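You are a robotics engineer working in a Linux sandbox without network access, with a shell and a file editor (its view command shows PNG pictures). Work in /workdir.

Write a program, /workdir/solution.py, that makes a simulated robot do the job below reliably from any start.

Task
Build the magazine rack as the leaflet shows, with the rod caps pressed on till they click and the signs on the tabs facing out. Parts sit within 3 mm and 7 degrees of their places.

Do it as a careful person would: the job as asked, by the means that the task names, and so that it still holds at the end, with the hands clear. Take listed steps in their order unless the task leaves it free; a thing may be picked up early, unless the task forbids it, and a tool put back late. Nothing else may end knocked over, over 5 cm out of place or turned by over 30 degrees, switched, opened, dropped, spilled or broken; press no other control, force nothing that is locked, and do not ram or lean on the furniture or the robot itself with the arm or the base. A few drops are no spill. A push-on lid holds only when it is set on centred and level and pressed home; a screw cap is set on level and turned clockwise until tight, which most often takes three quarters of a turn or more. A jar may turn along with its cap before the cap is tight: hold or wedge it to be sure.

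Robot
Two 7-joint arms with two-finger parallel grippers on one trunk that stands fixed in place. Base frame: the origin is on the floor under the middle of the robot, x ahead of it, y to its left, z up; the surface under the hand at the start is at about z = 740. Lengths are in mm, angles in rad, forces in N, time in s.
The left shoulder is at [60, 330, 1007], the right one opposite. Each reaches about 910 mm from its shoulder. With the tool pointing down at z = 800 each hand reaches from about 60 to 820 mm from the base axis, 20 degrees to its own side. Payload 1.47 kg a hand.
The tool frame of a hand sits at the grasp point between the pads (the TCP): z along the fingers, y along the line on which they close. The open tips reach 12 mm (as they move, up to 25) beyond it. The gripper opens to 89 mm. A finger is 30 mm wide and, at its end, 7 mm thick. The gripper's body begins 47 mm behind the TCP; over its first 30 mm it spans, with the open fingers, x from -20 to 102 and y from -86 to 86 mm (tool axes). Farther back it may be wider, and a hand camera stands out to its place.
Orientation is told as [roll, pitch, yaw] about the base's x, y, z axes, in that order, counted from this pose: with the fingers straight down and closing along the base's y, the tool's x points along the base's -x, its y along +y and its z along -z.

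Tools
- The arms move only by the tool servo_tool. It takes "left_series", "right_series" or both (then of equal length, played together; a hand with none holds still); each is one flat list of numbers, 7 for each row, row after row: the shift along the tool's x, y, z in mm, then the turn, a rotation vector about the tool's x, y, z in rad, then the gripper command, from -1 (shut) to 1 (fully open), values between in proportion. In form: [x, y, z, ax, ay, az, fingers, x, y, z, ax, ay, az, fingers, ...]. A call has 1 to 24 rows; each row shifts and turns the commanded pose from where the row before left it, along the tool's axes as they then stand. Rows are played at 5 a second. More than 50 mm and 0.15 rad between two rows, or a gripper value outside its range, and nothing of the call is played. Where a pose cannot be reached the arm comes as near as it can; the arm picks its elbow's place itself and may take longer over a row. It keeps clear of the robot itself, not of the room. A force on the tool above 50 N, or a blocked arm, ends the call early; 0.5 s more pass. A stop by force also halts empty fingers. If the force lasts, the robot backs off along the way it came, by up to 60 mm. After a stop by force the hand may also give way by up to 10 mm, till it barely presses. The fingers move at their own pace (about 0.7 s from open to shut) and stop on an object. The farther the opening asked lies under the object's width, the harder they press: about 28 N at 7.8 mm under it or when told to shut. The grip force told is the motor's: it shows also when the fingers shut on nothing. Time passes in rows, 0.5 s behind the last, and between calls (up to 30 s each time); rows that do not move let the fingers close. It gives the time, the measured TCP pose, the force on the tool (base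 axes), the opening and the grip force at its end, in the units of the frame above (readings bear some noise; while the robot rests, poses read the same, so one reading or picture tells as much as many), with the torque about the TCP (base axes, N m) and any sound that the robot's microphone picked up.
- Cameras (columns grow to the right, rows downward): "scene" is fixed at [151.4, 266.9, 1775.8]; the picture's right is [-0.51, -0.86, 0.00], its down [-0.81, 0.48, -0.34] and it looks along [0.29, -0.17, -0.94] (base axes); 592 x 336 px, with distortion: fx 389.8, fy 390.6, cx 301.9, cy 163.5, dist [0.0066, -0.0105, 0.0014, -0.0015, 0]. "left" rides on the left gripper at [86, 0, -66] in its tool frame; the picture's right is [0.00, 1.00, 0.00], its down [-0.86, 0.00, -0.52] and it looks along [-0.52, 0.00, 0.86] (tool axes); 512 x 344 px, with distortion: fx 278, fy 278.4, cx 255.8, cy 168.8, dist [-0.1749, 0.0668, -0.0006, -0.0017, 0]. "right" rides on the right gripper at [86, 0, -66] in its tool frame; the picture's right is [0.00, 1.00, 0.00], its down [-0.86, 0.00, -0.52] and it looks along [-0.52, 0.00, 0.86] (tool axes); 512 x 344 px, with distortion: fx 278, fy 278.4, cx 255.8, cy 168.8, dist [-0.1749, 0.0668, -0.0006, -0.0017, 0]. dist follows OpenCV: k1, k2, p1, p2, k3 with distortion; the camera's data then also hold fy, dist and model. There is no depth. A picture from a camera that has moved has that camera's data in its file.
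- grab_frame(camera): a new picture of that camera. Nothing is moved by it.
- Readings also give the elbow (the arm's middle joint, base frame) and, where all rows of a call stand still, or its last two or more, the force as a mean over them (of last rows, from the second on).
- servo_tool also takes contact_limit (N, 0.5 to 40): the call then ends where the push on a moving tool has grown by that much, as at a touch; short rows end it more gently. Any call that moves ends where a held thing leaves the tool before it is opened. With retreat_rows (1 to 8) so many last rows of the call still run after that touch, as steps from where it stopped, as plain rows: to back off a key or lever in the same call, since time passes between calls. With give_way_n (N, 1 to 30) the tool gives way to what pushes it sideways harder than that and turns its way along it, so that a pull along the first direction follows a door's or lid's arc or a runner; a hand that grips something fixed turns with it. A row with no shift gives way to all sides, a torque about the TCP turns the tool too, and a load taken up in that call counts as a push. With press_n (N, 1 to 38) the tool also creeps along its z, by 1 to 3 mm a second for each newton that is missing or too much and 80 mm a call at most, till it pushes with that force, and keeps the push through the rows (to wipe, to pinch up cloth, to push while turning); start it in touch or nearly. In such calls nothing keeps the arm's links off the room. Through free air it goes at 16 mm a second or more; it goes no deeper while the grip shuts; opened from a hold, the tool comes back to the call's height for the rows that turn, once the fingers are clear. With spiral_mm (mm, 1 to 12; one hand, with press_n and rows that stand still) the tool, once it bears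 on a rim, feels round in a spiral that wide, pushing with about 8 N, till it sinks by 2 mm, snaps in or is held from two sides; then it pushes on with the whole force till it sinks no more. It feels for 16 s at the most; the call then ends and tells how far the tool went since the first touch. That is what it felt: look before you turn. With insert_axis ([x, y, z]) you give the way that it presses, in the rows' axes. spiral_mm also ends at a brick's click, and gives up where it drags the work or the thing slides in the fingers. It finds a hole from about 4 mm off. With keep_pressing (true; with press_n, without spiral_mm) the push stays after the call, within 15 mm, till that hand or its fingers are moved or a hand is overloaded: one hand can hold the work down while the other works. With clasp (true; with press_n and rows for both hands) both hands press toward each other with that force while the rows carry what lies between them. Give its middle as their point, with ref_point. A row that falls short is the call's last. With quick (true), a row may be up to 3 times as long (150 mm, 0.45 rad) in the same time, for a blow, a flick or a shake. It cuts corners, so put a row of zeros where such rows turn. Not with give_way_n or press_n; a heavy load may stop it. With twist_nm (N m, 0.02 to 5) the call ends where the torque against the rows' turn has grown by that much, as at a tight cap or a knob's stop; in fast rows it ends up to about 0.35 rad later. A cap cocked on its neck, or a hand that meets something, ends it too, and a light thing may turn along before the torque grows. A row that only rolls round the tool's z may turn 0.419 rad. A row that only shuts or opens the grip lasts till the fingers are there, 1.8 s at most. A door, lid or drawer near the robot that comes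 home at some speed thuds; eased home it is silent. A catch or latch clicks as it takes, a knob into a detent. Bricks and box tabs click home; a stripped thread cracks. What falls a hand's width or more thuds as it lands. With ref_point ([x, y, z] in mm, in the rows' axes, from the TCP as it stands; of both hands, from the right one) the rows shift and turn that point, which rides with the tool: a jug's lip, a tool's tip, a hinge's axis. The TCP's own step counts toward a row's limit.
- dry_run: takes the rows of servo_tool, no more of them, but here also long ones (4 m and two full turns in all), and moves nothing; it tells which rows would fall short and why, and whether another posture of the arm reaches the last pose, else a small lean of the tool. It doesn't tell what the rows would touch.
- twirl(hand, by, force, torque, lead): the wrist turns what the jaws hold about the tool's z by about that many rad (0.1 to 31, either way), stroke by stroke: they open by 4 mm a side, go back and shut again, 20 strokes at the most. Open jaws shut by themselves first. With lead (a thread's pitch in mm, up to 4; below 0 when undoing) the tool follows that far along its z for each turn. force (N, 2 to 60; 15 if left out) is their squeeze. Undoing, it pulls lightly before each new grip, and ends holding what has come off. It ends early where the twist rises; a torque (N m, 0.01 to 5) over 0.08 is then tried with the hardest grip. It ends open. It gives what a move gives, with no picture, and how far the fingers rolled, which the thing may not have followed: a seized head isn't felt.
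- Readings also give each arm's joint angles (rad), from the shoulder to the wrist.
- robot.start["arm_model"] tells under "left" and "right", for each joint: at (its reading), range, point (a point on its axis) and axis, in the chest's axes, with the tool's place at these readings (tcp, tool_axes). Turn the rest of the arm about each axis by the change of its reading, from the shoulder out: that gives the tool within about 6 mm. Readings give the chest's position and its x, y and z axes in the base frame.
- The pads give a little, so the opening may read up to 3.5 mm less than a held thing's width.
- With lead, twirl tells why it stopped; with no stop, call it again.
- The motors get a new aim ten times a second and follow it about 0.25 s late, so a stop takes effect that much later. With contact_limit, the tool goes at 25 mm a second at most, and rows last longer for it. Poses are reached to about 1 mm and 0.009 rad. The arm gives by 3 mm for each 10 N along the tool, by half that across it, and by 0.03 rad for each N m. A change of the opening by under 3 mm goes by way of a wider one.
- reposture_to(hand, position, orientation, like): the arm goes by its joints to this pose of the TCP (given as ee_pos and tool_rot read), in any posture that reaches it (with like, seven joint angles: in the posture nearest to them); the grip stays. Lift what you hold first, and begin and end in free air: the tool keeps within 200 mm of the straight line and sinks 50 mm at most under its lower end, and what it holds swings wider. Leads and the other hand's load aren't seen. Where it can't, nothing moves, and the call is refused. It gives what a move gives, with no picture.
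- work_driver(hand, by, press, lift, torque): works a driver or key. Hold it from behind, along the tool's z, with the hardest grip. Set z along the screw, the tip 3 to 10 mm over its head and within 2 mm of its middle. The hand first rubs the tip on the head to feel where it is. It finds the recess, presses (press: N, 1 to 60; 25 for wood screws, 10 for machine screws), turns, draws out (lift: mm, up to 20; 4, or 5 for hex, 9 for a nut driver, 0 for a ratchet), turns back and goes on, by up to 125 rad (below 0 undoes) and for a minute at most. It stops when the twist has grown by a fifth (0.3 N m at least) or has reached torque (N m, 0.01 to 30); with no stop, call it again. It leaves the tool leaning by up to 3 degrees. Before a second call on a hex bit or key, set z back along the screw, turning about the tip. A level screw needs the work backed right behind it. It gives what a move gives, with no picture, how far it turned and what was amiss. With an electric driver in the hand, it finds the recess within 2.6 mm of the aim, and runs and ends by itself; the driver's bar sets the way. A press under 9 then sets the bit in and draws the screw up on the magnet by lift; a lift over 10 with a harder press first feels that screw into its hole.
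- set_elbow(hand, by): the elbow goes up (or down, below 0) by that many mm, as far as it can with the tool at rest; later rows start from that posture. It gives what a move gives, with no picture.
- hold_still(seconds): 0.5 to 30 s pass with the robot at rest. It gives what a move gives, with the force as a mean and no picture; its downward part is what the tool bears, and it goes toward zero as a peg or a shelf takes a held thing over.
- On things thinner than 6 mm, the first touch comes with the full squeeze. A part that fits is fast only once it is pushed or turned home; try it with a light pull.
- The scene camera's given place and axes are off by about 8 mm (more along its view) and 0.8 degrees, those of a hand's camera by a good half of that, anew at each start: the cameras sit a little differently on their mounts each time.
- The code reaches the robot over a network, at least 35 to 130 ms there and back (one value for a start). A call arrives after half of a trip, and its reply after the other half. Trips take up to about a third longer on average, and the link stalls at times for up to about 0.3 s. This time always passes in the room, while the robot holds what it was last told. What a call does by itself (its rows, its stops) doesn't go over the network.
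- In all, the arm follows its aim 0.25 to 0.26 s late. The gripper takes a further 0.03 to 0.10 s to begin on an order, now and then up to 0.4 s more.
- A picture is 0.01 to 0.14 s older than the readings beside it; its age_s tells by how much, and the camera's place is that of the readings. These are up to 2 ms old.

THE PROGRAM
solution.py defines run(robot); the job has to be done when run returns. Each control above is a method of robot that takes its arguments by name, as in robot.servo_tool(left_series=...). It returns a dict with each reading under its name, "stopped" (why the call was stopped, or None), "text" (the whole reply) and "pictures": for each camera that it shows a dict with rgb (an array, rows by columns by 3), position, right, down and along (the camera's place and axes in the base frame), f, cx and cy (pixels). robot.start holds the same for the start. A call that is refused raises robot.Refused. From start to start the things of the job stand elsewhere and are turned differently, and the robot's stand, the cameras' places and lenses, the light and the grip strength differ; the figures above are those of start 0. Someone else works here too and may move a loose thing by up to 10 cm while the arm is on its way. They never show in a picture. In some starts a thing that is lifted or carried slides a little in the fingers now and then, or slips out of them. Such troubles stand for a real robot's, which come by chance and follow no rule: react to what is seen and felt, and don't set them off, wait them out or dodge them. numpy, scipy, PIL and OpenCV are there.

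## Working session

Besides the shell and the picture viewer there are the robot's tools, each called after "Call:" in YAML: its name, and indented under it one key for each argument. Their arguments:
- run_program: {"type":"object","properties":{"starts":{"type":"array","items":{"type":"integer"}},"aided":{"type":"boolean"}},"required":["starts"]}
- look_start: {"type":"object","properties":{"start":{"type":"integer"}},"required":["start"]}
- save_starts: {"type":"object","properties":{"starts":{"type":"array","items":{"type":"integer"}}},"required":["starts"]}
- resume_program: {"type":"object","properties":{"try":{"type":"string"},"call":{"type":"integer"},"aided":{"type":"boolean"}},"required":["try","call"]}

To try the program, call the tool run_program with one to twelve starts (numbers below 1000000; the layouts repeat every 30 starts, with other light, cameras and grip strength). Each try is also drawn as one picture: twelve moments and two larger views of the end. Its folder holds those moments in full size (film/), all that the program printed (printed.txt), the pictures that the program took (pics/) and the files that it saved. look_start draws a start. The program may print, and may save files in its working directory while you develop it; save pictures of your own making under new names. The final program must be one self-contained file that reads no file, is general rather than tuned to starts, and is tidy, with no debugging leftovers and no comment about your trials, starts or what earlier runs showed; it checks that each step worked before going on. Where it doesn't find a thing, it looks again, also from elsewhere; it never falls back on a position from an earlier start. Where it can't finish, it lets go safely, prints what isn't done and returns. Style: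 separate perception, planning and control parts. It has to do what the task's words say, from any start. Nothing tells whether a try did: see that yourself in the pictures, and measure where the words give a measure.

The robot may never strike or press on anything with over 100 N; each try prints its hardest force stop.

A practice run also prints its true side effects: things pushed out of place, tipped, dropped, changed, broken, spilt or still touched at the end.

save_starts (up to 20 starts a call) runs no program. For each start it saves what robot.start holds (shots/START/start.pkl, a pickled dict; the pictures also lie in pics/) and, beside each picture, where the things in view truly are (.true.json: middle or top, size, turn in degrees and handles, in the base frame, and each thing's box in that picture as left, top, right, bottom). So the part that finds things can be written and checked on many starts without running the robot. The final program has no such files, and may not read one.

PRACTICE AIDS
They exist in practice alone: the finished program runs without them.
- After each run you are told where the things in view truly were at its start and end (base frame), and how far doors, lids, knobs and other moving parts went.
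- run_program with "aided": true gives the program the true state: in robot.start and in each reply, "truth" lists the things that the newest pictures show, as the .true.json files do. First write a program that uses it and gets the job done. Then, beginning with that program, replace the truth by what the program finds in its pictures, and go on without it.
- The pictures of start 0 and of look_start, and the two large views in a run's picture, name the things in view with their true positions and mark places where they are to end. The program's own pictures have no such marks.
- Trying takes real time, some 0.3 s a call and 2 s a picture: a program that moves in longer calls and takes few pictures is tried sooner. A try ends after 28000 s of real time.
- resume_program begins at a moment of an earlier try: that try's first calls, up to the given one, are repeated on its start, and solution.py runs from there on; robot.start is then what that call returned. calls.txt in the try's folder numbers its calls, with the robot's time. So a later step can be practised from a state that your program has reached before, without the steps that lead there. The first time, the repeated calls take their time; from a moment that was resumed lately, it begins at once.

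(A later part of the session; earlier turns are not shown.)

```bash
cd /workdir && sed -n 286,435p src/7_steps.py
```

```text
    def hand_over(self, giver, takes):
        """The other hand takes the load over in one of the ways given. Gives that way, if it did."""
        taker, load = self.other(giver), giver.load
        point = (400, self.rack.p[1] - 200, self.rack.p[2] + 310)
        for take, yaw in product(takes, (0, -25, 25, -50, 50)):
            grasps = {giver.side: load.held.inv(), taker.side: take.grasp}
            way = self.way_for(giver, meeting_place(grasps["left"], grasps["right"], point, yaw) @ load.held.inv())
            tool = way[-1] @ load.held @ take.grasp
            coming = self.way_for(taker, tool @ at(z=-80))
            if all(abs(attitude_of(hand.side, pose)[2]) < 160 for hand, pose in ((giver, way[-1]), (taker, tool))):
                if giver.reaches(way) and taker.reaches([*coming, tool]):
                    break
        else:
            return None
        note('handover', giver.side, yaw, P6(take.grasp @ FINGERS_DOWN), P6(way[-1] @ FINGERS_DOWN), P6(tool @ FINGERS_DOWN))
        giver.go(*way, step=30, rest=2)
        taker.opening = take.opening
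        taker.go(*coming)
        tool = giver.load_pose @ take.grasp
        taker.close_in(tool @ at(z=-32), -tool.axes[:, 2], (24, 12))
        met = taker.feel(tool, limit=4, step=3)
        taker.open_to(0, rest=4)
        note('taken', met, P6(tool.inv() @ taker.pose), taker.gap, taker.reading('wrist_force'), taker.reading('torque'))
        keeper, leaver, opening = taker, giver, load.part.width + 16
        if taker.holds(take):
            taker.load = Load(load.part._replace(width=take.width), taker.pose.inv() @ tool @ take.grasp.inv())
            giver.load = None
        else:
            keeper, leaver, opening = giver, taker, take.opening
        leaver.open_to(opening, rest=4)
        leaver.go(leaver.aim @ at(z=-80), step=15)
        self.retreat(leaver)
        return take if keeper is taker else None

    def lay_down(self, hand, spot):
        """Sets the load down on the project board, with its top toward the robot as far as the wrist allows."""
        upright = min((tool_at((0, 0, 0), yaw) for yaw in (180, 135, 225, 100, 260)),
                      key=lambda tool: round((tool @ hand.load.held).axes[0, 2], 1))
        points = upright @ hand.load_points()
        over = upright.shifted(spot + 8 * UP - (*points[:, :2].mean(0), points[:, 2].min()))
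        hand.go(*self.way_for(hand, over), over.shifted(25 * UP), step=30)
        hand.feel(over.shifted(-10 * UP), limit=3, step=2)
        self.release(hand, hand.load.part.opening)


# ---------------------------------------------------------------------------------------------
# The job, step by step
# ---------------------------------------------------------------------------------------------

class Step(NamedTuple):
    name: str
    action: Callable
    part: Part = None              # the part that it adds to the rack,
    place: Pose = None             # its place there,
    finish: Callable = None        # and what is left to do once it is in that place


class Builder(Retriever):
    """Does the leaflet's steps."""

    # Steps 2, 3 and 6: flat parts into slots --------------------------------------------------

    def dip_corner(self, hand, plate, slot, unsure):
        """Feels for the slot with a lower corner of the tilted plate. Gives where across it went in, if it did.

        A stop on the rim tells the corner's true height, which corrects its place along the unsure direction.
        """
        def corner():
            return slot.inv() @ hand.load_pose @ (-plate.length / 2, 0, 0)

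        misses = []
        for _ in range(8):
            across = next_try(misses)
            over, dipped = (hand.bringing(tilted_in(slot, plate, plate.inset, across, lift, plate.tilt))
                            for lift in (DIP + 2.5, 0))
            hand.close_in(over, UP, () if misses else (8, 4))
            blocked = hand.feel(dipped, limit=3, step=0.7)
            note('peck', round(across, 2), blocked, corner().round(2), hand.reading('wrist_force'))
            if not blocked or corner()[2] < 1.7 - DIP:
                return across
            error = corner()[2] + PRESSED_IN
            if abs(error) > 2.5:
                break
            if not misses:
                hand.load.held = hand.pose.inv() @ hand.load_pose.shifted(-error * unsure / unsure[2])
            misses.append(corner()[1])
        return None

    def enter_slot(self, hand, plate, slot, unsure=UP):
        """Dips one corner into the slot, slides it to the slot's end and lowers the other. Tells whether it is in."""
        across = self.dip_corner(hand, plate, slot, unsure)
        if across is None:
            return False
        wall = hand.feel(hand.bringing(tilted_in(slot, plate, -2, across, 0, plate.tilt)), limit=3, step=0.7)
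        inset = (slot.inv() @ hand.aim @ hand.load.held @ (-plate.length / 2, 0, DIP))[0] + plate.length / 2
        note('wall', wall, round(inset, 2), hand.reading('wrist_force'))
        lift = -1 - plate.last_tilt / 3.5
        for slack in (0, 0.6):
            hand.feel(hand.bringing(tilted_in(slot, plate, inset + slack, across, lift, plate.last_tilt)), limit=6, step=1.2)
            note('level', P6(slot.inv() @ hand.load_pose), hand.reading('wrist_force'), hand.reading('torque'))
            if (slot.inv() @ hand.load_pose @ (plate.length / 2, 0, 0))[2] > -1.4:
                return False
        return True

    def inspect_board(self):
        """Shows the carried board to the right camera."""
        hand = self.left
        shown = hand.bringing(self.rack @ INSPECTION)
        hand.go(hand.aim.shifted(UP * (shown.p[2] - hand.aim.p[2])), shown, step=30, rest=2)
        view = self.look_from(self.right, INSPECTOR)
        self.follow_base(self.right, view)
        seen = self.measure_load(hand, view)
        hand.load.held = squared_by_pads(hand.load.part, hand.load.held)
        return seen

    def grip_afresh(self, hand, plate, place):
        """Stands a board that has slid in the fingers on the base and grips it again."""
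        hand.go(hand.bringing(place @ at(z=10)))
        if hand.feel(hand.bringing(place @ at(z=-8)), limit=4, step=1.5):
            hand.open_to(plate.thickness + 4, rest=4)
            hand.feel(place @ hand.load.part.grasp, limit=6, step=4)
            hand.open_to(0)
            hand.load.held = squared_by_pads(hand.load.part, hand.pose.inv() @ place)
            note('afresh', P6(hand.load.part.grasp @ hand.load.held), hand.gap)
        hand.go(hand.aim.shifted(25 * UP), step=10)

    def set_board(self, part, index):
        hand, plate = self.left, part.plate
        self.travel(self.right, self.rack @ INSPECTOR)
        self.fetch(hand, part)
        for _ in range(4):
            if not self.inspect_board():
                continue
            slot = self.rack @ board_slot(index)
            hand.go(*(hand.bringing(slot @ at(z=height)) for height in (DIVIDER.height + 5, 25)), step=30)
            if abs(plate.height - (hand.load.held.inv() @ (0, 0, tip_reach(0)))[2] - BOARD_DEPTH) > DEPTH_SLACK:
                self.grip_afresh(hand, plate, slot @ at(y=-10))
            if self.enter_slot(hand, plate, slot):
                hand.feel(hand.aim.shifted(-12 * UP), limit=10, step=1.2)
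                note('seated', P6(slot.inv() @ hand.load_pose), hand.reading('wrist_force'), hand.reading('torque'))
                if (slot.inv() @ hand.load_pose).p[2] < 2.7 - SLOT_DEPTH:
                    self.release(hand, part.opening)
                    return
        raise Trouble(f"the {part.name} does not go into its slot")

    def choose_tab_hand(self):
        """The tabs are set from the robot's side, by the arm that has more room there."""
        self.park(self.left)
        self.park(self.right)
        self.tab_hand = self.left if self.rack.p[1] < 135 else self.right
```

```bash
cd /workdir && cat src/5b_rescue.py src/6_control.py
```

```text
# ---------------------------------------------------------------------------------------------
# Planning: getting back a part that is out of its place
# ---------------------------------------------------------------------------------------------

STANDOFF = 45.0                    # from so far a hand comes along its fingers
FREE_HEIGHT = 175.0                # nothing stands higher over the base
RETREATS = {"left": tool_at((400, 600, TABLE_Z + 340), 180), "right": tool_at((450, -600, TABLE_Z + 340), 90)}
SURVEYS = {side: [viewpoint((-30, y, 0), 380, 180, 70) if k % 2 else viewpoint((-40, y, 0), 400, 180, 90)
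                  for k, y in enumerate(ys)]
           for side, ys in (("left", range(420, -61, -80)), ("right", range(-140, -381, -80)))}
FRONT_SURVEY = [viewpoint((-125, y, 0), 320, 0, 72) for y in range(-350, 71, 70)]


def balls(low, high, radius):
    """Balls (x, y, z, radius) that fill a box."""
    centres = filled(np.add(low, radius), np.subtract(high, radius), 1.3 * radius)
    return np.c_[centres, np.full(len(centres), radius)]


@cache
def hand_balls(gap):
    """The fingers, the gripper's body, its camera and the wrist, in the tool's frame."""
    tip, half = tip_reach(gap), gap / 2
    finger = np.concatenate([balls((-15.5, half, tip - 16), (15.5, half + 6.5, tip), 3.25),
                             balls((-15.5, half, tip - 46), (15.5, half + 12.5, tip - 12), 6.25),
                             balls((-18, half, tip - 66), (18, half + 28, tip - 42), 11),
                             balls((-18, half, tip - 90), (18, half + 50, tip - 58), 14)])
    return np.concatenate([finger, finger * (1, -1, 1, 1),
                           balls((-31, -55, -160), (38, 55, -43), 15), balls((-60, -22, -127), (-20, 22, -80), 14),
                           balls((25, -25, -133), (113, 25, -55), 16), balls((-62, -62, -400), (62, 62, -160), 62)])


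def hand_at(tool, gap):
    hand = hand_balls(round(gap))
    return np.c_[tool @ hand[:, :3], hand[:, 3]]


def attitude_of(side, tool):
    """A tool's tilt from the vertical, its heading as the wrist must count it, and the wrist's turn."""
    axis = tool.axes[:, 2]
    tilt = unit(np.cross(axis, UP)) * np.arccos(np.clip(-axis[2], -1, 1))
    heading = Pose(axes=rotation(-tilt) @ tool.axes @ FINGERS_DOWN.axes).yaw
    dx, dy = (tool.p - 200 * axis)[:2] - SHOULDERS[side]
    azimuth = np.degrees(np.arctan2(dy, dx))
    wrist = (heading - azimuth) % 360
    return tilt, azimuth + wrist, wrist - 180


def high_way(side, start, end, load, floor):
    """Poses from over the start to over the end, with the hand and the points of its load above a floor."""
    first, last = (np.r_[tool.p, *attitude_of(side, tool)[:2]] for tool in (start, end))
    way = []
    for values in np.linspace(first, last, 9):
        tool = Pose(values[:3], rotation(values[3:6])) @ tool_at((0, 0, 0), values[6])
        hand = hand_at(tool, 40)
        lowest = np.r_[hand[:, 2] - hand[:, 3], (tool @ load)[:, 2]].min()
        way.append(tool.shifted(max(0.0, floor - lowest) * UP))
    return way


class Pick(NamedTuple):
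    """A way to take a part: the tool in the part's frame as it comes and once it has shut."""
    tool: Pose
    grasp: Pose
    width: float
    opening: float
    cost: float = 0.0
    grounded: bool = False         # whether the finger tips go down to what the part lies on


def usual_picks(part):
    """The usual grasp, also higher up or less open. A tab may be taken from farther in front."""
    swivels = product((0, 8, 16), (0, 4)) if part.plate is TAB else [(0, 0)]
    for symmetry, lift, opening, (swivel, aside) in product(part.symmetries, (0, 3, 6),
                                                            (part.opening, part.width + 7), swivels):
        grasp = symmetry @ part.grasp @ at(aside, 0, tip_reach(0), pitch=-swivel) @ at(z=-tip_reach(0) - lift)
        yield Pick(grasp, grasp, part.width, opening, (lift + swivel + aside) / 6 + (opening < part.opening) - 1)


@cache
def rim_picks(plate, scoops=(0, -12, 12, -25, 25, -38, 38, -50, 50), bites=(BOARD_DEPTH, 12, 7), plays=(8, 3.5)):
    """Pads on both faces of a board. One that lies flat is scooped: the fingers come at an angle to it."""
    spots = [spot for x in (0, -45, 45, -80, 80, -112, 112) for spot in ((x, plate.top_at(x), 0), (x, 0, 180))]
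    spots += [(side * plate.length / 2, z, side * 90) for side in (-1, 1) for z in (25, 45, 65, 85, 105)]
    half, picks = plate.thickness / 2, []
    for (x, z, inward), flip in product(spots, (180, 0)):
        lever = np.hypot(x, z - plate.height / 2)
        for slant in (0, -25, 25, -50, 50) + (-60, 60, -70, 70) * (abs(inward) == 90):
            rim = at(x, 0, z, pitch=inward + slant) @ tool_at((0, 0, 0), flip)
            askew, square = abs(np.sin(np.radians(slant))), np.cos(np.radians(slant))
            for scoop, bite, play in product(np.radians(scoops), bites, plays):
                sine, cosine, depth = abs(np.sin(scoop)), np.cos(scoop), (bite - 12 * askew) / square
                near = half * cosine + play + 15 * askew / square * sine
                far = (half + play + (depth + 15 * askew / square) * sine) / cosine
                shift = (0, np.sign(scoop) * (far - near) / 2, depth - tip_reach(near + far))
                cost = 3 * abs(scoop) + (BOARD_DEPTH - bite) / 5 + abs(slant) / 40 + (8 - play) / 4 + lever / 80
                if near + far < 70:
                    picks.append(Pick(rim.nudged((0, 0, 0, scoop, 0, 0)) @ Pose(shift),
                                      rim @ Pose((0, 0, depth - tip_reach(0))), plate.thickness, near + far, cost))
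    return picks


def flat_picks(plate):
    """Pads on two opposite edges of a small plate that lies flat, with a corner of each down to the ground."""
    for face, turn, corner, lean, flip in product((0, 180), (0, 90, 180, 270), (-6, 5, 15), (0, 15, 30), (0, 180)):
        width = plate.height if turn % 180 else plate.length
        flat = at(z=plate.height / 2, yaw=face) @ at(roll=-90) @ at(yaw=turn + 90)
        pads = flat @ at(corner, 0, 0.6 - plate.thickness / 2, pitch=lean) @ at(x=-15)
        grasp = pads @ pinch((0, 0, 0), flip, 0, width, 0)
        yield Pick(grasp, grasp, width, width + 13, lean / 10 + (corner != 15) / 2, grounded=True)


def picks_of(part):
    return [*usual_picks(part), *(rim_picks(part.plate) if part.is_board else flat_picks(TAB) if part.plate else ())]


def usual_hold(part, grasp):
    """The part's pose in the tool's frame if the grasp is much like its usual one, else None."""
    for symmetry in part.symmetries:
        usual = symmetry @ part.grasp
        step = usual.step_to(grasp)
        if distance(usual, grasp) < 16 and (np.abs(step[3:]) < (0.1, 0.3 if part.plate is TAB else 0.1, 0.1)).all():
            return grasp.inv() @ symmetry
    return None


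def hands_apart(first, second, margin):
    """Whether two hands can hold a part at once, both from above."""
    if not 35 < angle_between(first.grasp.axes[:, 2], second.grasp.axes[:, 2]) < 160:
        return False
    one, other = (np.r_[hand_at(pick.grasp, pick.opening), hand_at(pick.grasp, pick.width)] for pick in (first, second))
    return (distance_matrix(one[:, :3], other[:, :3]) - one[:, 3:] - other[:, 3]).min() > margin


def final_takes(part, pick):
    """The usual grasps in which the other hand can take a part over."""
    grasps = [symmetry @ part.grasp @ at(z=-2 if part.is_board else -4) for symmetry in part.symmetries]
    takes = [Pick(grasp, grasp, part.width, 40 if part.is_board else 46) for grasp in grasps]
    return [take for take in takes if part.plate and hands_apart(pick, take, 12 if part.is_board else 5)]


def passing_takes(part, pick):
    """The grasps in which the other hand can take a board over so as to give it back in the usual one."""
    def awkwardness(take):
        angles = [angle_between(take.grasp.axes[:, 2], other.axes[:, 2]) for other in (pick.grasp, part.grasp)]
        return take.cost + sum(abs(angle - 70) for angle in angles) / 30

    takes = sorted(rim_picks(part.plate, (0,), (BOARD_DEPTH + 2,), (17,)) if part.is_board else (), key=awkwardness)
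    return islice((take for take in takes if hands_apart(pick, take, 12) and final_takes(part, take)), 6)


def meeting_place(left_grasp, right_grasp, point, yaw):
    """The pose of a part that both hands hold from above, each from its own side."""
    left, right = left_grasp.axes[:, 2], right_grasp.axes[:, 2]
    y, z = unit(right - left), -unit(left + right)
    return at(*point, yaw=yaw) @ Pose((left_grasp.p + right_grasp.p) / 2, np.c_[np.cross(y, z), y, z]).inv()


def room_to_come(scene, tool, gap):
    """The least room that a hand has on its way down and then along its fingers, to take one part alone."""
    before = tool @ Pose((0, 0, -STANDOFF))
    room = np.inf
    for pose in chain((tool @ Pose((0, 0, -back)) for back in (3, 12, 26)),
                      (before.shifted(height * UP) for height in range(0, 150, 20))):
        room = min(room, scene.clearance(hand_at(pose, gap)))
        if room < 1:
            return 0
    return room if scene.count_between(tool, gap) < 2 else 0


def passing_cost(part, pick, side, worker):
    """What it takes to get a part from this grasp into the worker's usual one."""
    if side == worker:
        return 0 if usual_hold(part, pick.grasp) else 3 if part.is_board else 9
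    return 1.5 if final_takes(part, pick) else np.inf if part.is_board else 9


def ranked_picks(scene, part, poses, worker):
    """The ways to take a stray part, as (side of the hand, the part's pose, pick); the easiest come first."""
    queue = []
    for pose, pick in product(poses, picks_of(part)):
        tilt = np.arccos(np.clip(-pose.axes[2] @ pick.tool.axes[:, 2], -1, 1))
        if tilt < 1.4:
            heappush(queue, (pick.cost + 1.3 * tilt + tilt ** 2, len(queue), "", pose, pick))
    while queue:
        cost, number, side, pose, pick = heappop(queue)
        if side:
            note('   option', round(cost, 1))
            yield side, pose, pick
        elif (room := room_to_come(scene, pose @ pick.tool, pick.opening)) > 1:
            for side in SHOULDERS:
                wrist = abs(attitude_of(side, pose @ pick.tool)[2])
                if wrist < 160 and (passing := passing_cost(part, pick, side, worker)) < np.inf:
                    heappush(queue, (cost + max(0.0, 5 - room) / 2 + passing + (wrist / 140) ** 4,
                                     number, side, pose, pick))


def is_near(tool, others, shift, turn):
    return any(distance(tool, other) < shift and np.abs(tool.axes - other.axes).max() < turn for other in others)


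# ---------------------------------------------------------------------------------------------
# Control: the hands
# ---------------------------------------------------------------------------------------------

MAX_ROWS = 24
LOW_ELBOW = 1180.0


class Link:
    """The robot, with its hands, its newest readings and the sounds that it has heard."""

    def __init__(self, robot):
        self.robot = robot
        self.readings = dict(robot.start)
        self.sounds = ""
        self.hands = Hand(self, "left"), Hand(self, "right")

    def call(self, tool, **arguments):
        try:
            reply = getattr(self.robot, tool)(**arguments)
        except self.robot.Refused as refusal:
            raise Trouble(f"the robot refused {tool}: {refusal}") from refusal
        self.readings.update(reply)
        self.sounds += str(reply.get("heard") or "")
        return reply

    def play(self, moves, **options):
        """Runs one hand or both through poses, one to a row. Tells why they were stopped, if they were."""
        for first in range(0, max(map(len, moves.values())), MAX_ROWS):
            ways = {hand: [hand.aim, *stations[first:first + MAX_ROWS]] for hand, stations in moves.items()}
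            series = {f"{hand.side}_series": hand.rows(way) for hand, way in ways.items()}
            stopped = self.call("servo_tool", **series, **options)["stopped"]
            if not stopped and any(distance(hand.pose, way[-1]) > 15 for hand, way in ways.items()):
                stopped = "out of reach"
            for hand, way in ways.items():
                hand.aim = nearest_on(way, hand.pose) if stopped else way[-1]
            for hand in self.hands:
                hand.check_load(stopped)
            if stopped:
                return stopped
        return None

    def together(self, targets, rows, **options):
        """Moves both hands at once, each in a straight line."""
        return self.play({hand: between(hand.aim, target, rows) for hand, target in targets.items()}, **options)


def between(start, end, count):
    way = start.step_to(end)
    return [start.nudged(way * (k + 1) / count) for k in range(count)]


def nearest_on(way, tool):
    """The commanded pose after a stop: it lies on the rows' line, as far along as the tool got."""
    behind = way[0].shifted(10 * unit(way[0].p - way[1].p))
    line = [pose for a, b in zip([behind, *way], way) for pose in between(a, b, int(10 * distance(a, b)) + 5)]
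    nearest = min(line, key=lambda pose: distance(pose, tool))
    return nearest if distance(nearest, tool) < 4 else tool


class Load:
    """A part between the fingers."""

    def __init__(self, part, held, home=None):
        self.part = part
        self.held = held           # its pose in the tool's frame
        self.home = home           # where it stood in its holder, if it came from there
        self.sign = None           # the pattern on it, if it is a tab


class Hand:
    """One arm with its gripper and camera."""

    def __init__(self, link, side):
        self.link, self.side = link, side
        self.camera = Camera()
        self.aim = self.pose
        self.opening = FULL_GAP
        self.load = None

    def reading(self, name):
        return self.link.readings[f"{self.side}_{name}"]

    @property
    def pose(self):
        return at(*self.reading("ee_pos"), *np.degrees(self.reading("tool_rot"))) @ FINGERS_DOWN

    @property
    def gap(self):
        return self.reading("finger_gap")

    def holds(self, part):
        return -3.5 < self.gap - part.width < 2

    def check_load(self, stopped):
        told = f"({self.side} hand): the held thing left" in (stopped or "")
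        if self.load and not self.opening and (told or not self.holds(self.load.part)):
            part, self.load = self.load.part, None
            self.open_to(part.opening)
            self.open_to(part.opening)
            raise Lost(f"the {part.name} has left the fingers")

    @property
    def load_pose(self):
        return self.pose @ self.load.held

    def bringing(self, place):
        """The tool's pose that brings the load to a place."""
        return place @ self.load.held.inv()

    def look(self):
        picture = self.link.call("grab_frame", camera=self.side)["pictures"][self.side]
        return View(picture, self.camera, self.pose, self.gap)

    def rows(self, way):
        grip = 2 * self.opening / FULL_GAP - 1
        return [float(value) for a, b in zip(way, way[1:]) for value in (*a.step_to(b), grip)]

    def _stations(self, waypoints, step, most=np.inf):
        stations = []
        for start, end in zip((self.aim, *waypoints), waypoints):
            turn = np.linalg.norm(start.step_to(end)[3:])
            count = max(distance(start, end) / step, turn / min(0.14, step / 150))
            stations += between(start, end, int(min(most, np.ceil(count - 1e-3))))
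        return stations or [self.aim]

    def reaches(self, waypoints):
        reply = self.link.call("dry_run", **{f"{self.side}_series": self.rows([self.aim, *waypoints])})
        return "every row is in reach" in reply["text"]

    def go(self, *waypoints, step=40, rest=0):
        """Moves through free air in straight lines, by `step` mm a row.

        The tool scatters about its commanded pose, so each arrival corrects only a share of what it is off.
        """
        stopped = self.link.play({self: self._stations(waypoints, step) + [waypoints[-1]] * rest})
        if stopped:
            raise Trouble(f"the {self.side} hand did not get through: {stopped}")
        self.aim = self.aim.nudged(0.35 * self.aim.step_to(self.pose))

    def close_in(self, target, way, distances):
        """Goes to a pose in stages, from a direction, to arrive more exactly."""
        for apart in (*distances, 0):
            self.go(target.shifted(apart * np.asarray(way)), step=20)

    def feel(self, target, limit, step, **options):
        """Moves until the push on the hand has grown by the limit. Tells whether it met something."""
        return bool(self.link.play({self: self._stations([target], step, MAX_ROWS)}, contact_limit=limit, **options))

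    def load_points(self):
        """Some points of the load, in the tool's frame."""
        return self.load.held @ self.load.part.core[::11] if self.load else np.zeros((0, 3))

    def open_to(self, opening, rest=2):
        self.opening = opening
        self.link.play({self: [self.aim] * rest})

    def raise_elbow(self):
        if self.reading("elbow")[2] < LOW_ELBOW:
            self.link.call("set_elbow", hand=self.side, by=200)

    def swing_to(self, target):
        """Goes to a pose by the joints and takes a posture with the elbow up."""
        angles = Rotation.from_matrix(target.axes @ FINGERS_DOWN.axes).as_euler("xyz")
        reply = self.link.call("reposture_to", hand=self.side, position=target.p.tolist(),
                               orientation=angles.tolist(), like=upright_posture(self.side, target))
        self.aim = self.pose
        if reply["stopped"]:
            raise Trouble(f"the {self.side} arm was stopped: {reply['stopped']}")
```

```bash
cd /workdir && cat src/5_plan.py
```

```text
# ---------------------------------------------------------------------------------------------
# Planning: poses of the tool, grasps and places
# ---------------------------------------------------------------------------------------------

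SHOULDERS = {"left": np.array([60.0, 330.0]), "right": np.array([60.0, -330.0])}
CAMERA_DIP = 58.8                  # how far the camera looks below the level when the fingers point down
DIP = 4.5                          # how deep a tilted plate's corner goes into its slot at first
BOARD_DEPTH = 19.5                 # how far the fingers reach down over a board: to the end boards' handle holes
DEPTH_SLACK = 3.5                  # off that by more, a board is gripped afresh
PRESSED_IN = 0.6                   # how much lower a corner reads than the face on which it has stopped


def tool_at(place, yaw, lean=0.0):
    """Fingers down, with the camera looking toward the yaw; a lean swings both that way."""
    return at(*place, pitch=-lean, yaw=yaw) @ FINGERS_DOWN


def viewpoint(target, apart, yaw, dip):
    """The tool's pose from which its camera looks at a point."""
    axes = (tool_at((0, 0, 0), yaw, CAMERA_DIP - dip) @ CAMERA_MOUNT).axes
    return Pose(np.array(target) - apart * axes[:, 2], axes) @ CAMERA_MOUNT.inv()


def upright_posture(side, tool):
    """Rough joint angles for a pose, with the elbow over the line from the shoulder to the hand."""
    dx, dy = tool.p[:2] - SHOULDERS[side]
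    sense = 1 if side == "right" else -1
    azimuth = np.arctan2(dy, dx)
    wrist = (sense * (azimuth - np.radians(tool.yaw))) % (2 * np.pi) - np.pi
    return [float(sense * azimuth), 0.0, 0.0, 2.0, 0.0, 1.1, float(wrist)]


def pinch(point, yaw, lean, width, depth):
    """The tool's pose in which the shut fingers' tips reach so far past a point."""
    return tool_at(point, yaw, lean) @ at(z=depth - tip_reach(width))


class Part(NamedTuple):
    """How a kind of part is found and taken."""
    name: str
    count: int
    core: np.ndarray
    finder: Callable
    lookouts: list                 # sets of viewpoints in the rack's frame, to be tried in turn
    at_rest: Shape
    carried: Shape
    whole: Shape
    grasp: Pose                    # the tool in the part's frame
    width: float                   # between the fingers
    opening: float
    middle: np.ndarray             # of its coloured patch, in its frame
    attitudes: Callable = None     # the ways in which it may come to lie,
    reversal: Pose = None          # a half turn that hardly changes its outline,
    symmetries: tuple = (Pose(),)  # and the turns that change nothing
    slides: np.ndarray = None      # the shifts that it may make between the pads,
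    turns: tuple = (0,)            # its turns there,
    play: tuple = None             # and the slack for fitting it there
    plate: Plate = None
    colour: Colour = None
    height: float = 0.0            # of its middle over the project board, when it is in its holder
    yaw: float = 0.0

    @property
    def is_board(self):
        return self.plate in (DIVIDER, END_BOARD)


DOWNWARD = grid(zs=np.arange(-14, 3.1, 0.5))
ROLLED = tuple(at(pitch=turn) for turn in range(0, 360, 15))


def plate_attitudes():
    leans = [Pose(), *(at(roll=lean, yaw=yaw) for lean in (22, 45, 68, 90) for yaw in range(0, 360, 30))]
    return [lean @ at(roll=90) @ at(pitch=turn) for lean in leans for turn in range(0, 180, 15)]


def board_part(plate, count, tint):
    lookouts = [[viewpoint((x, y, 110), apart, 180, 80) for y in ys]
                for x, apart, ys in ((0, 270, (170, 260, 350)), (30, 300, (400, 300, 200)))]
    return Part(plate.name, count, plate_core(plate), find_boards, lookouts,
                at_rest=top_edge_shape(plate, tint), carried=face_shape(plate, 6), whole=face_shape(plate, 8, True),
                grasp=pinch((0, 0, plate.height), 180, 0, plate.thickness, BOARD_DEPTH),
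                width=plate.thickness, opening=22, middle=plate.height / 2 * UP, symmetries=(Pose(), at(yaw=180)),
                slides=grid(span(15, 1.5), [0], span(21, 1.5)), turns=span(12, 0.75), play=(2, 0.3, 2, 0.2, 1, 0.1),
                plate=plate)


def rod_part():
    bodies = [round_vertices(ROD_SHAFT), round_vertices(ROD_HEAD)]
    lookouts = [[viewpoint((70, -275, 0), 250, 90, 75)],
                [viewpoint((0, -300, 0), 330, 90, 80), viewpoint((60, -300, 0), 330, 130, 70)]]
    return Part("rod", 2, np.r_[round_core(ROD_SHAFT), round_core(ROD_HEAD)], find_rods, lookouts,
                at_rest=body_shape(bodies, 4, WOOD), whole=body_shape(bodies, 3),
                carried=body_shape(bodies, 3, None, lambda x, y, z: (y > 80) | (np.hypot(x, z) > 5)),
                grasp=pinch((0, -18.5, 0), 90, 25, 22, 9), width=22, opening=40,
                middle=np.array([0, -10.0, 0]), symmetries=ROLLED,
                attitudes=lambda: [at(roll=rise, yaw=yaw) for rise in (-2.5, 2, 7) for yaw in range(0, 360, 2)],
                slides=DOWNWARD, turns=span(12, 0.75), play=(0.1, 0.1, 1.5, 2, 0, 1), colour=COLOURS["brown"])


def cap_part():
    red = COLOURS["red"]
    body = [round_vertices(CAP_BODY)]
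    lookouts = [[viewpoint((-20, -260, 0), 240, 270, 55)], [viewpoint((20, -250, 0), 320, 250, 60)]]
    return Part("rod cap", 2, round_core(CAP_BODY), find_coloured, lookouts,
                at_rest=body_shape(body, 2, red.tint), carried=body_shape(body, 2), whole=body_shape(body, 2, red.tint),
                grasp=pinch((0, 16.5, 0), 270, 8, 22, 3.8), width=22, opening=40,
                middle=np.array([0, 11.0, 0]), symmetries=ROLLED, reversal=at(y=22, yaw=180),
                attitudes=lambda: [at(roll=90), *(at(yaw=yaw) for yaw in range(0, 180, 10))],
                slides=DOWNWARD, play=(0.5, 1.5, 1.5, 0.5, 0, 1), colour=red, height=11)


def tab_part(name):
    colour = COLOURS[name]
    body = [plate_vertices(TAB)]
    lookouts = [[viewpoint((-105, -250, 0), 270, 0, 66)], [viewpoint((-90, -240, 0), 340, -25, 68)]]
    return Part(f"{name} tab", 1, plate_core(TAB), find_coloured, lookouts,
                at_rest=body_shape(body, 2, colour.tint, lambda x, y, z: z > 12), carried=None,
                whole=body_shape(body, 2, colour.tint),
                grasp=pinch((0, 6, TAB.height), -90, 13, TAB.length, 22), width=TAB.length, opening=48,
                middle=24 * UP, attitudes=plate_attitudes, reversal=at(z=TAB.height, pitch=180),
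                plate=TAB, colour=colour, height=24, yaw=90)


def squared_by_pads(part, held):
    """The pads centre a part and set it square; it keeps only its shift and its turn in their plane."""
    return Pose().nudged(Pose().step_to(held @ part.grasp) * (1, 0, 1, 0, 1, 0)) @ part.grasp.inv()


DIVIDER_PART = board_part(DIVIDER, len(DIVIDER_SLOTS), BRIGHT)
END_BOARD_PART = board_part(END_BOARD, len(END_BOARD_SLOTS), None)
ROD_PART = rod_part()
CAP_PART = cap_part()
TAB_PARTS = [tab_part(colour) for colour in TABS_FROM_LEFT]
KIT = [DIVIDER_PART, END_BOARD_PART, ROD_PART, CAP_PART, *TAB_PARTS]
HEAD_END = body_shape([round_vertices(ROD_HEAD)], 2, None, lambda x, y, z: y < -5)
CAP_END = body_shape([round_vertices(CAP_BODY)], 2, CAP_PART.colour.tint, lambda x, y, z: y > 8)

# (target on the rack, distance, yaw, dip)
CALIBRATION_SIGHTS = {
    "left": (((30, -50, 0), 300, 180, 58), ((-50, 50, 0), 270, 180, 85), ((0, 0, 0), 330, 270, 85),
             ((0, 30, 0), 330, 235, 55), ((0, -30, 0), 330, 115, 70)),
    "right": (((0, 0, 0), 330, 170, 85), ((50, -50, 0), 300, 130, 60), ((-50, -50, 0), 290, 90, 74),
              ((0, 0, 0), 330, 90, 45)),
}
OVER_ALL = END_BOARD.height + 45   # with the TCP so high over the base, a hand and a small part clear every board
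CLEAR_OF_RACK = -210.0             # and right of this y they pass beside it
INSPECTION = at(SLOT_X, 2 * SLOT_PITCH, END_BOARD.height - 5)
INSPECTOR = viewpoint((SLOT_X, 30, 120), 420, 90, 40)
WATCH_POST = viewpoint((SLOT_X, -100, 40), 320, 90, 75)
TOP_VIEW, LEFT_VIEW, RIGHT_VIEW = (viewpoint((SLOT_X, y, 100), 300, 180, 85) for y in (40, 115, -115))
PARKING = {"left": tool_at((0, 230, 290), 180), "right": tool_at((0, -400, 290), 90)}
# The boards hide most of the base from above; these places show its rim.
BASE_FROM_RIGHT = [INSPECTOR, viewpoint((-30, -100, 0), 420, 90, 62)]
BASE_FROM_FRONT = [viewpoint((-130, -40, 0), 330, 0, 66), viewpoint((-130, 30, 0), 380, 0, 72)]
LANE_X, LANE_Z = -144.0, 80.0      # the TCP carries tabs along here, low in front of the boards
# From here the hands can go on with a part that they have got back.
RESUMING = {**PARKING, "tabs": tool_at((-140, -200, 300), 0)}


def board_slot(index):
    return at(SLOT_X, index * SLOT_PITCH)


def tab_slot(index):
    """Counted from the left; a tab's y axis points out of its sign."""
    return at(TAB_SLOT_X, (1.5 - index) * SLOT_PITCH, yaw=90)


def seated(slot):
    return slot @ at(z=-SLOT_DEPTH)


def rod_place(end):
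    """At the near (-1) or far (1) end of the boards."""
    return at(SLOT_X + end * HOLE_X, min(END_BOARD_SLOTS) * SLOT_PITCH - END_BOARD.thickness / 2, HOLE_Z - SLOT_DEPTH)


def cap_place(rod):
    return rod @ at(y=ROD_LENGTH - CAP_BORE_DEPTH)


def clear_of_rack(part, pose):
    """Whether a rod or a cap is out of the boards and off the rods."""
    tip = pose @ (0, ROD_LENGTH if part is ROD_PART else 0, 0)
    return tip[2] > HOLE_Z + 10 or not rod_place(1).p[1] < tip[1] < rod_place(1).p[1] + ROD_LENGTH + 3


def tilted_in(slot, plate, inset, across, lift, tilt):
    """A plate with one lower corner dipped into its slot, when the lift is 0; it tilts about the slot's rim."""
    rim = np.array([-plate.length / 2, 0, DIP])
    return slot @ at(rim[0] + inset, across, lift, pitch=-tilt) @ Pose(-rim)


def next_try(misses):
    """Where across a slot to try, given the places at which the plate stood on the rim."""
    spots = span(5, 0.1)
    belief = (1 + (spots / 0.8) ** 2) ** -1.5
    for miss in misses:
        belief *= 1 - 0.8 * np.exp(-0.5 * ((spots - miss) / 0.55) ** 2)
    return spots[ndimage.gaussian_filter1d(belief, 6).argmax()]


def route(start, end):
    """The corners of a way in the rack's frame: up, across and down. Right of the rack it may stay lower."""
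    def raised(pose, height=None):
        return pose.shifted(UP * max(0.0, (height or (OVER_ALL if pose.p[1] > CLEAR_OF_RACK else 110)) - pose.p[2]))

    up, down = raised(start), raised(end)
    if (up.p[1] > CLEAR_OF_RACK) == (down.p[1] > CLEAR_OF_RACK):
        return [up, down, end]
    border = up.nudged(up.step_to(down) * (CLEAR_OF_RACK - up.p[1]) / (down.p[1] - up.p[1]))
    return [up, raised(border, OVER_ALL), down, end]


def lane(start, end):
    """The corners of a tab's way in the rack's frame: up, out to the front, along the rack and down."""
    return [Pose((*start.p[:2], max(start.p[2], LANE_Z)), start.axes),
            Pose((LANE_X, start.p[1], max(start.p[2], LANE_Z)), end.axes),
            *(Pose((LANE_X, pose.p[1], LANE_Z), end.axes) for pose in (start, end)), end]


def stands_in_slot(tab, place):
    """Whether a tab has slid into its own slot; it may still need to be pressed home."""
    return (np.abs(place.step_to(tab)) < (3, 3, 8, 0.16, 0.12, 0.15)).all()
```

```bash
cd /workdir && cat src/4b_strays.py
```

```text
# ---------------------------------------------------------------------------------------------
# Perception: parts that are out of their places
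# ---------------------------------------------------------------------------------------------

SKIN = 3.0                         # things are known by their cores, which lie so far under their surfaces


def plate_core(plate):
    points = filled((SKIN - plate.length / 2, 0, SKIN), (plate.length / 2 - SKIN, 0, plate.height - SKIN), 3)
    return points[points[:, 2] <= plate.top_at(points[:, 0]) - SKIN]


def round_core(profile):
    ys, radii = np.transpose(profile)
    points = filled((-radii.max(), ys[0] + SKIN, -radii.max()), (radii.max(), ys[-1] - SKIN, radii.max()), 2)
    return points[np.hypot(points[:, 0], points[:, 2]) <= np.interp(points[:, 1], ys, radii) - SKIN + 0.5]


def box_core(x, y, length, width, height):
    reach = np.array([length, width]) / 2 - SKIN
    return filled((*((x, y) - reach), SKIN), (*((x, y) + reach), height - SKIN), 3)


def screen(x, y, length, width, height):
    """A box as a plate that hides things, with its pose."""
    return Plate("box", width, ((length / 2 - 2, 0), (length / 2 - 2, height - 2), (0, height - 2))), at(x, y)


def giving_way(plate, pose, points):
    """The least turn about its lower edge (rad) by which a standing board makes room for another's core."""
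    x, y, z = (pose.inv() @ points).T
    beside = (np.abs(x) < plate.length / 2 - SKIN) & (z > 0) & (z < plate.top_at(x) - SKIN)
    turns = [-side * np.min((side * y[beside] - plate.thickness + 1) / z[beside], initial=0) for side in (1, -1)]
    return min(turns, key=abs)


class Scene:
    """What is known to stand on the table; `things` are parts with their poses."""

    def __init__(self, mat, rack, things):
        self.mat = mat
        self.standing = [(part.plate, pose, 0) for part, pose in things if part.plate]
        for frame, box in ((rack @ at(z=-BASE_SIZE[2]), (0, 0, *BASE_SIZE)), (mat, TAB_RAIL)):
            plate, pose = screen(*box)
            self.standing.append((plate, frame @ pose, 0))
        self.boards = [(part.plate, pose) for part, pose in things if part.is_board]
        base = box_core(0, 0, *BASE_SIZE) - BASE_SIZE[2] * UP
        for x, y, length, width in slot_rectangles():
            base = base[(np.abs(base[:, :2] - (x, y)) > (length / 2 + SKIN, width / 2 + SKIN)).any(1)]
        fixed = np.concatenate([rack @ base, *(mat @ box_core(*holder) for holder in HOLDERS)])
        cores = [fixed, *(pose @ part.core for part, pose in things)]
        self.firm = KDTree(np.concatenate([fixed, *(pose @ part.core for part, pose in things if not part.is_board)]))
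        self.cores = KDTree(np.concatenate(cores))
        self.owners = np.repeat(np.arange(len(cores)), [len(core) for core in cores])

    def height_over_ground(self, points):
        local = self.mat.inv() @ points
        on_mat = (np.abs(local[:, :2]) < np.array(MAT_SIZE) / 2 + SKIN).all(1)
        return local[:, 2] + np.where(on_mat, 0, MAT_Z - TABLE_Z)

    def clearance(self, balls):
        """The least gap between balls and the things, the ground, the leaflet or what lies off the board's ends."""
        centres, radii = balls[:, :3], balls[:, 3]
        x, y, z = (self.mat.inv() @ centres).T
        gaps = [self.cores.query(centres, distance_upper_bound=80)[0] - SKIN, self.height_over_ground(centres),
                np.maximum(190 + 0.4 * z - 0.9 * x, z - 260), np.maximum(480 - np.abs(y), z - 110)]
        return (np.min(gaps, axis=0) - radii).min()

    def count_between(self, tool, gap):
        """How many parts there are between the open fingers."""
        between = tool @ filled((-15, -gap / 2, tip_reach(gap) - 45), (15, gap / 2, tip_reach(gap) + 2), 3)
        apart, index = self.cores.query(between, distance_upper_bound=3)
        return np.count_nonzero(np.unique(self.owners[index[apart < 3]]))

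    def free_spot(self, leaving):
        """The point of the project board, right of the base, that has most room around it once a part has left."""
        owner = self.owners[self.cores.query(leaving)[1]]
        spots, around = grid(span(110, 10), span(80, 10) - 265, [5]), grid(span(30, 10), span(30, 10))
        room = KDTree(self.cores.data[self.owners != owner]).query(self.mat @ (spots[:, None] + around))[0]
        return self.mat @ (spots[room.min(1).argmax()] * (1, 1, 0))

    def has_room_for(self, core):
        """Whether a thing can lie there without being in or through another; boards may lean away from it."""
        inside = (self.firm.query(core, distance_upper_bound=9)[0] < 3.3) | (self.height_over_ground(core) < -2)
        return inside.mean() < 0.015 and all(abs(giving_way(*board, core)) < 0.2 for board in self.boards)


def edge_volume(views, frame, ranges):
    """For each point of a grid, how well the pictures agree that an edge runs through it along x."""
    points = frame @ grid(*ranges)
    total = count = 0
    for view in views:
        right, down = view.slopes(None)
        along = unit(np.subtract(*view.project(frame @ grid((-100, 100), [(frame.inv() @ view.pose.p)[1]]))))
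        across, lengthwise = (np.linalg.norm(right * u + down * v, axis=-1) for u, v in (along[::-1] * (1, -1), along))
        strength = np.float32(np.maximum(across - lengthwise, 0))
        pixels = view.project(points)
        shown = view.shows(pixels)
        total, count = total + shown * view.sample(strength / (strength + 0.06), pixels), count + shown
    return (total / np.maximum(count, 3)).reshape([len(values) for values in ranges])


def toppled_poses(views, mat, plate):
    """Poses of a board across the table for which its upper and lower rim lie on edges; the best come first."""
    cell, margin = 2.0, 95
    xs, ys, zs = span(90, 15), span(650, cell), np.arange(-50, 250, cell)
    volume = np.float32(ndimage.maximum_filter(edge_volume(views, mat, (xs, ys, zs)), (1, 3, 3)))
    rims = np.array([(x, 0, z) for x in xs for z in (0, plate.top_at(x))])
    weights = np.tile((1, 2), len(xs))
    rolls, places = span(98, 2), np.arange(len(ys) - 2 * margin)
    turns = list(product(span(5, 2.5), span(19.5, 1.5)))
    scores, poses = [], []
    for roll in rolls:
        sums = np.zeros((len(turns), len(places), 24), np.float32)
        for total, (pitch, yaw) in zip(sums, turns):
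            cells = np.round(at(0, 0, 0, roll, pitch, yaw) @ rims / cell).astype(int) + (0, margin, 25)
            for k, (_, y, z) in enumerate(cells):
                total += weights[k] * volume[k // 2, y:y + len(places), z:z + 24]
        turn, height = np.divmod(sums.transpose(1, 0, 2).reshape(len(places), -1).argmax(1), 24)
        scores.append(sums[turn, places, height])
        poses.append([(SLOT_X / 2, ys[margin + k], cell * height[k], roll, *turns[turn[k]]) for k in places])
    scores = np.array(scores)
    peaks = np.argwhere(scores == ndimage.maximum_filter(scores, (3, 5)))
    return (mat @ at(*poses[roll][place]) for roll, place in peaks[np.argsort(-scores[tuple(peaks.T)])])


def plain_face(views, scene, pose):
    """The share of a board's face, as far as it shows, that looks like wood and is free of edges."""
    face = pose @ grid((-80, -65, -50, 50, 65, 80), [0], np.arange(12, 112, 2))
    standing = [(plate, place, 5) for plate, place, _ in scene.standing]
    plain = []
    for view in views:
        if abs(unit(view.pose.p - face.mean(0)) @ pose.axes[:, 1]) > 0.3:
            pixels = view.project(face[~hidden(face, view.pose.p, standing)])
            pixels = pixels[view.shows(pixels)]
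            red, _, blue = view.sample(view.rgb, pixels).T
            plain += list((view.sample(view.steepness, pixels) < 0.1) & (red > 1.12 * blue))
    return np.mean(plain) if len(plain) > 40 else 0.0


def find_stray_board(views, scene, part):
    """A board that leans or lies on other things, or stands where it should not.

    Many long edges run alike on the table, so its short ones tell it from a chance pair of those.
    """
    def possible(pose):
        return scene.has_room_for(pose @ part.core[::7]) and plain_face(views, scene, pose) > 0.8

    def ends(eye):
        whole = part.whole.outline(eye)
        return whole.only(np.abs(whole.along[:, 2]) > 0.55)

    def settled(near, pose):
        return fit(near, behind(scene.standing, part.whole, pose), pose, (3, 3, 3, 3, 2, 2))

    fits = []
    for pose in islice(filter(possible, islice(toppled_poses(views, scene.mat, part.plate), 400)), 16):
        near, shape = nearest_views(views, pose @ part.middle, 7), behind(scene.standing, Shape(ends), pose)
        shifted = distinct(search(near, shape, [pose], grid(span(60, 1.5), (-2, 0, 2))), (5, 9, 9), 3)
        pose = max((settled(near, rough.pose) for rough in shifted), key=lambda found: found.quality).pose
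        pose, quality = settled(near, pose)
        at_ends = fit(near, behind(scene.standing, Shape(ends), pose), pose, np.zeros(6), reaches=(1.5,)).quality
        if possible(pose):
            fits.append(Found(pose, (quality + at_ends) / 2 * plain_face(near, scene, pose) ** 2))
            note('   stray', P6(scene.mat.inv() @ pose).round(), round(quality, 2), round(at_ends, 2), round(plain_face(near, scene, pose), 2), round(fits[-1].quality, 2))
    return max(fits, key=lambda found: found.quality, default=Found(None, 0))


def nearest_views(views, point, count):
    return sorted(views, key=lambda view: np.linalg.norm((view.pose.p - point)[:2]))[:count]


def colour_crossings(views, scene, colour):
    """Patches of a colour that belong to nothing known, by where the most lines of sight to them meet."""
    rays = [(k, view.pose.p, unit(scene.mat @ spot - view.pose.p))
            for k, view in enumerate(views) for spot in islice(colour_spots(view, colour, scene.mat), 20)]
    if not rays:
        return []
    owners, eyes, ways = map(np.array, zip(*rays))
    flats = np.eye(3) - ways[:, :, None] * ways[:, None]
    spots = []
    for pair in np.argwhere(np.triu(ways @ ways.T < 0.98) & (owners[:, None] != owners)):
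        point = np.linalg.solve(flats[pair].sum(0), np.einsum("nij,nj->i", flats[pair], eyes[pair]))
        misses = np.linalg.norm(np.cross(point - eyes, ways), axis=1)
        if misses[pair].max() < 3 and -5 < scene.height_over_ground(point[None])[0] < 190:
            spots.append(Found(Pose(point), len(set(owners[misses < 4])) - misses[pair].max() / 10))
    spots = distinct(sorted(spots, key=lambda spot: -spot.quality), (20, 20, 40), 30)
    return [spot.pose.p for spot in spots
            if scene.cores.query(spot.pose.p)[0] > 3.5 and abs((scene.mat.inv() @ spot.pose.p)[0]) < 230]


def find_stray_at(views, scene, part, spot):
    """A small part whose coloured patch is at this spot, however it lies."""
    def shape_at(pose):
        return behind(scene.standing, part.whole, pose)

    poses = [Pose(spot) @ attitude @ Pose(-part.middle) for attitude in part.attitudes()]
    shifts = grid(span(4.5, 1.5), span(4.5, 1.5), span(2, 2))
    rough = []
    for pose in poses:
        scores = np.mean([edge_strength(view, shape_at(pose), pose, shifts) for view in views], axis=0)
        rough.append(Found(pose.shifted(shifts[scores.argmax()]), scores.max()))
    rough.sort(key=lambda found: -found.quality)
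    fits = [fit(views, shape_at(pose), pose, (3, 3, 3, 12, 12, 12)) for pose, _ in rough[:8]]
    best = max(fits, key=lambda found: found.quality * scene.has_room_for(found.pose @ part.core))
    if part.reversal:
        fits = [fit(views, shape_at(pose), pose, (1, 1, 1, 3, 3, 3), reaches=(2.5, 1.5))
                for pose in (best.pose, best.pose @ part.reversal)]
        note('   reversal', [round(f.quality, 2) for f in fits])
        best = max(fits, key=lambda found: found.quality)
    note('   stray', P6(scene.mat.inv() @ best.pose), round(best.quality, 2))
    return Found(sign_side(views, levelled(best.pose)), best.quality) if part.plate else best


def levelled(tab):
    """A tab that is nearly flat lies quite flat, since no step on the table is that low."""
    middle = tab @ at(z=TAB.height / 2)
    tilt = np.cross(middle.axes[:, 1], UP) * np.sign(middle.axes[2, 1])
    if np.linalg.norm(tilt) > 0.11:
        return tab
    return Pose(middle.p, rotation(tilt) @ middle.axes) @ at(z=-TAB.height / 2)


def sign_side(views, tab):
    """The pose of a tab that has been found by its outline, turned so that its sign is on the right face."""
    view = max(views, key=lambda view: abs(unit(view.pose.p - tab.p) @ tab.axes[:, 1]))
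    if (view.pose.p - tab.p) @ tab.axes[:, 1] < 0:
        tab = tab @ at(yaw=180)
    colours = view.colours(tab @ grid(span(12, 1), [TAB.thickness / 2], SIGN_Z + span(12, 1)))
    variety = np.linalg.norm((colours / (colours.sum(1, keepdims=True) + 1)).std(0)) if len(colours) else 0
    note('   sign', round(variety, 3))
    return tab if variety > 0.02 else tab @ at(yaw=180)


def leaning(views, part, upright):
    """A board in a slot or a fork, where it has some play, by its top."""
    found = find_along(nearest_views(views, upright.p, 3), part.at_rest, upright, 19)
    lean = upright.step_to(found.pose)[1] / part.plate.height
    return Found(upright.nudged((0, 0, 0, -lean, 0, 0)), found.quality)


def boards_in_forks(views, mat):
    for fork in FORKS:
        for part in (END_BOARD_PART, DIVIDER_PART):
            pose, quality = leaning(views, part, mat @ at(y=fork))
            note('   fork', fork, part.name, P6(pose)[3], round(quality, 2))
            if quality > GOOD_FIT:
                yield part, pose
                break


def find_stray(views, scene, part):
    """The pose of such a part that is not among the things known; None if there is none to be seen."""
    if part.is_board:
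        finds = [find_stray_board(views, scene, part)]
    else:
        finds = (find_stray_at(nearest_views(views, spot, 5), scene, part, spot)
                 for spot in colour_crossings(views, scene, part.colour)[:4])
    return next((found.pose for found in finds if found.quality > 0.5), None)


def take_stock(views, mat, rack, built, doubted):
    """All parts with their poses, and those among them that are neither in the rack nor in their holders.

    Parts of the doubted kind are taken for strays wherever they are.
    """
    seen, unseen, strays = [], [], []
    for part, place in built:
        pose, quality = leaning(views, part, rack @ place) if part.is_board else (rack @ place, 1)
        (seen if quality > FAIR_FIT else unseen).append((part, pose if quality > FAIR_FIT else rack @ place))

    def lacking(kind):
        return kind.count - sum(part is kind for part, _ in seen + unseen + strays)

    for part, pose in boards_in_forks(views, mat):
        if lacking(part) and part is not doubted:
            seen.append((part, pose))
    for part in KIT:
        if lacking(part) and part is not doubted and not part.is_board:
            finds = part.finder(nearest_views(views, mat @ (0, -260, 0), 3), mat, part)
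            seen += [(part, found.pose) for found in finds[:lacking(part)]]
    for part in KIT:
        while lacking(part) and (pose := find_stray(views, Scene(mat, rack, seen + strays), part)):
            strays.append((part, pose))
            seen = [(kind, place.nudged((0, 0, 0, giving_way(kind.plate, place, pose @ part.core), 0, 0))
                     if kind.is_board and part.is_board else place) for kind, place in seen]
        if lacking(part): note('   lacking', part.name, lacking(part))
    return seen + unseen + strays, strays
```

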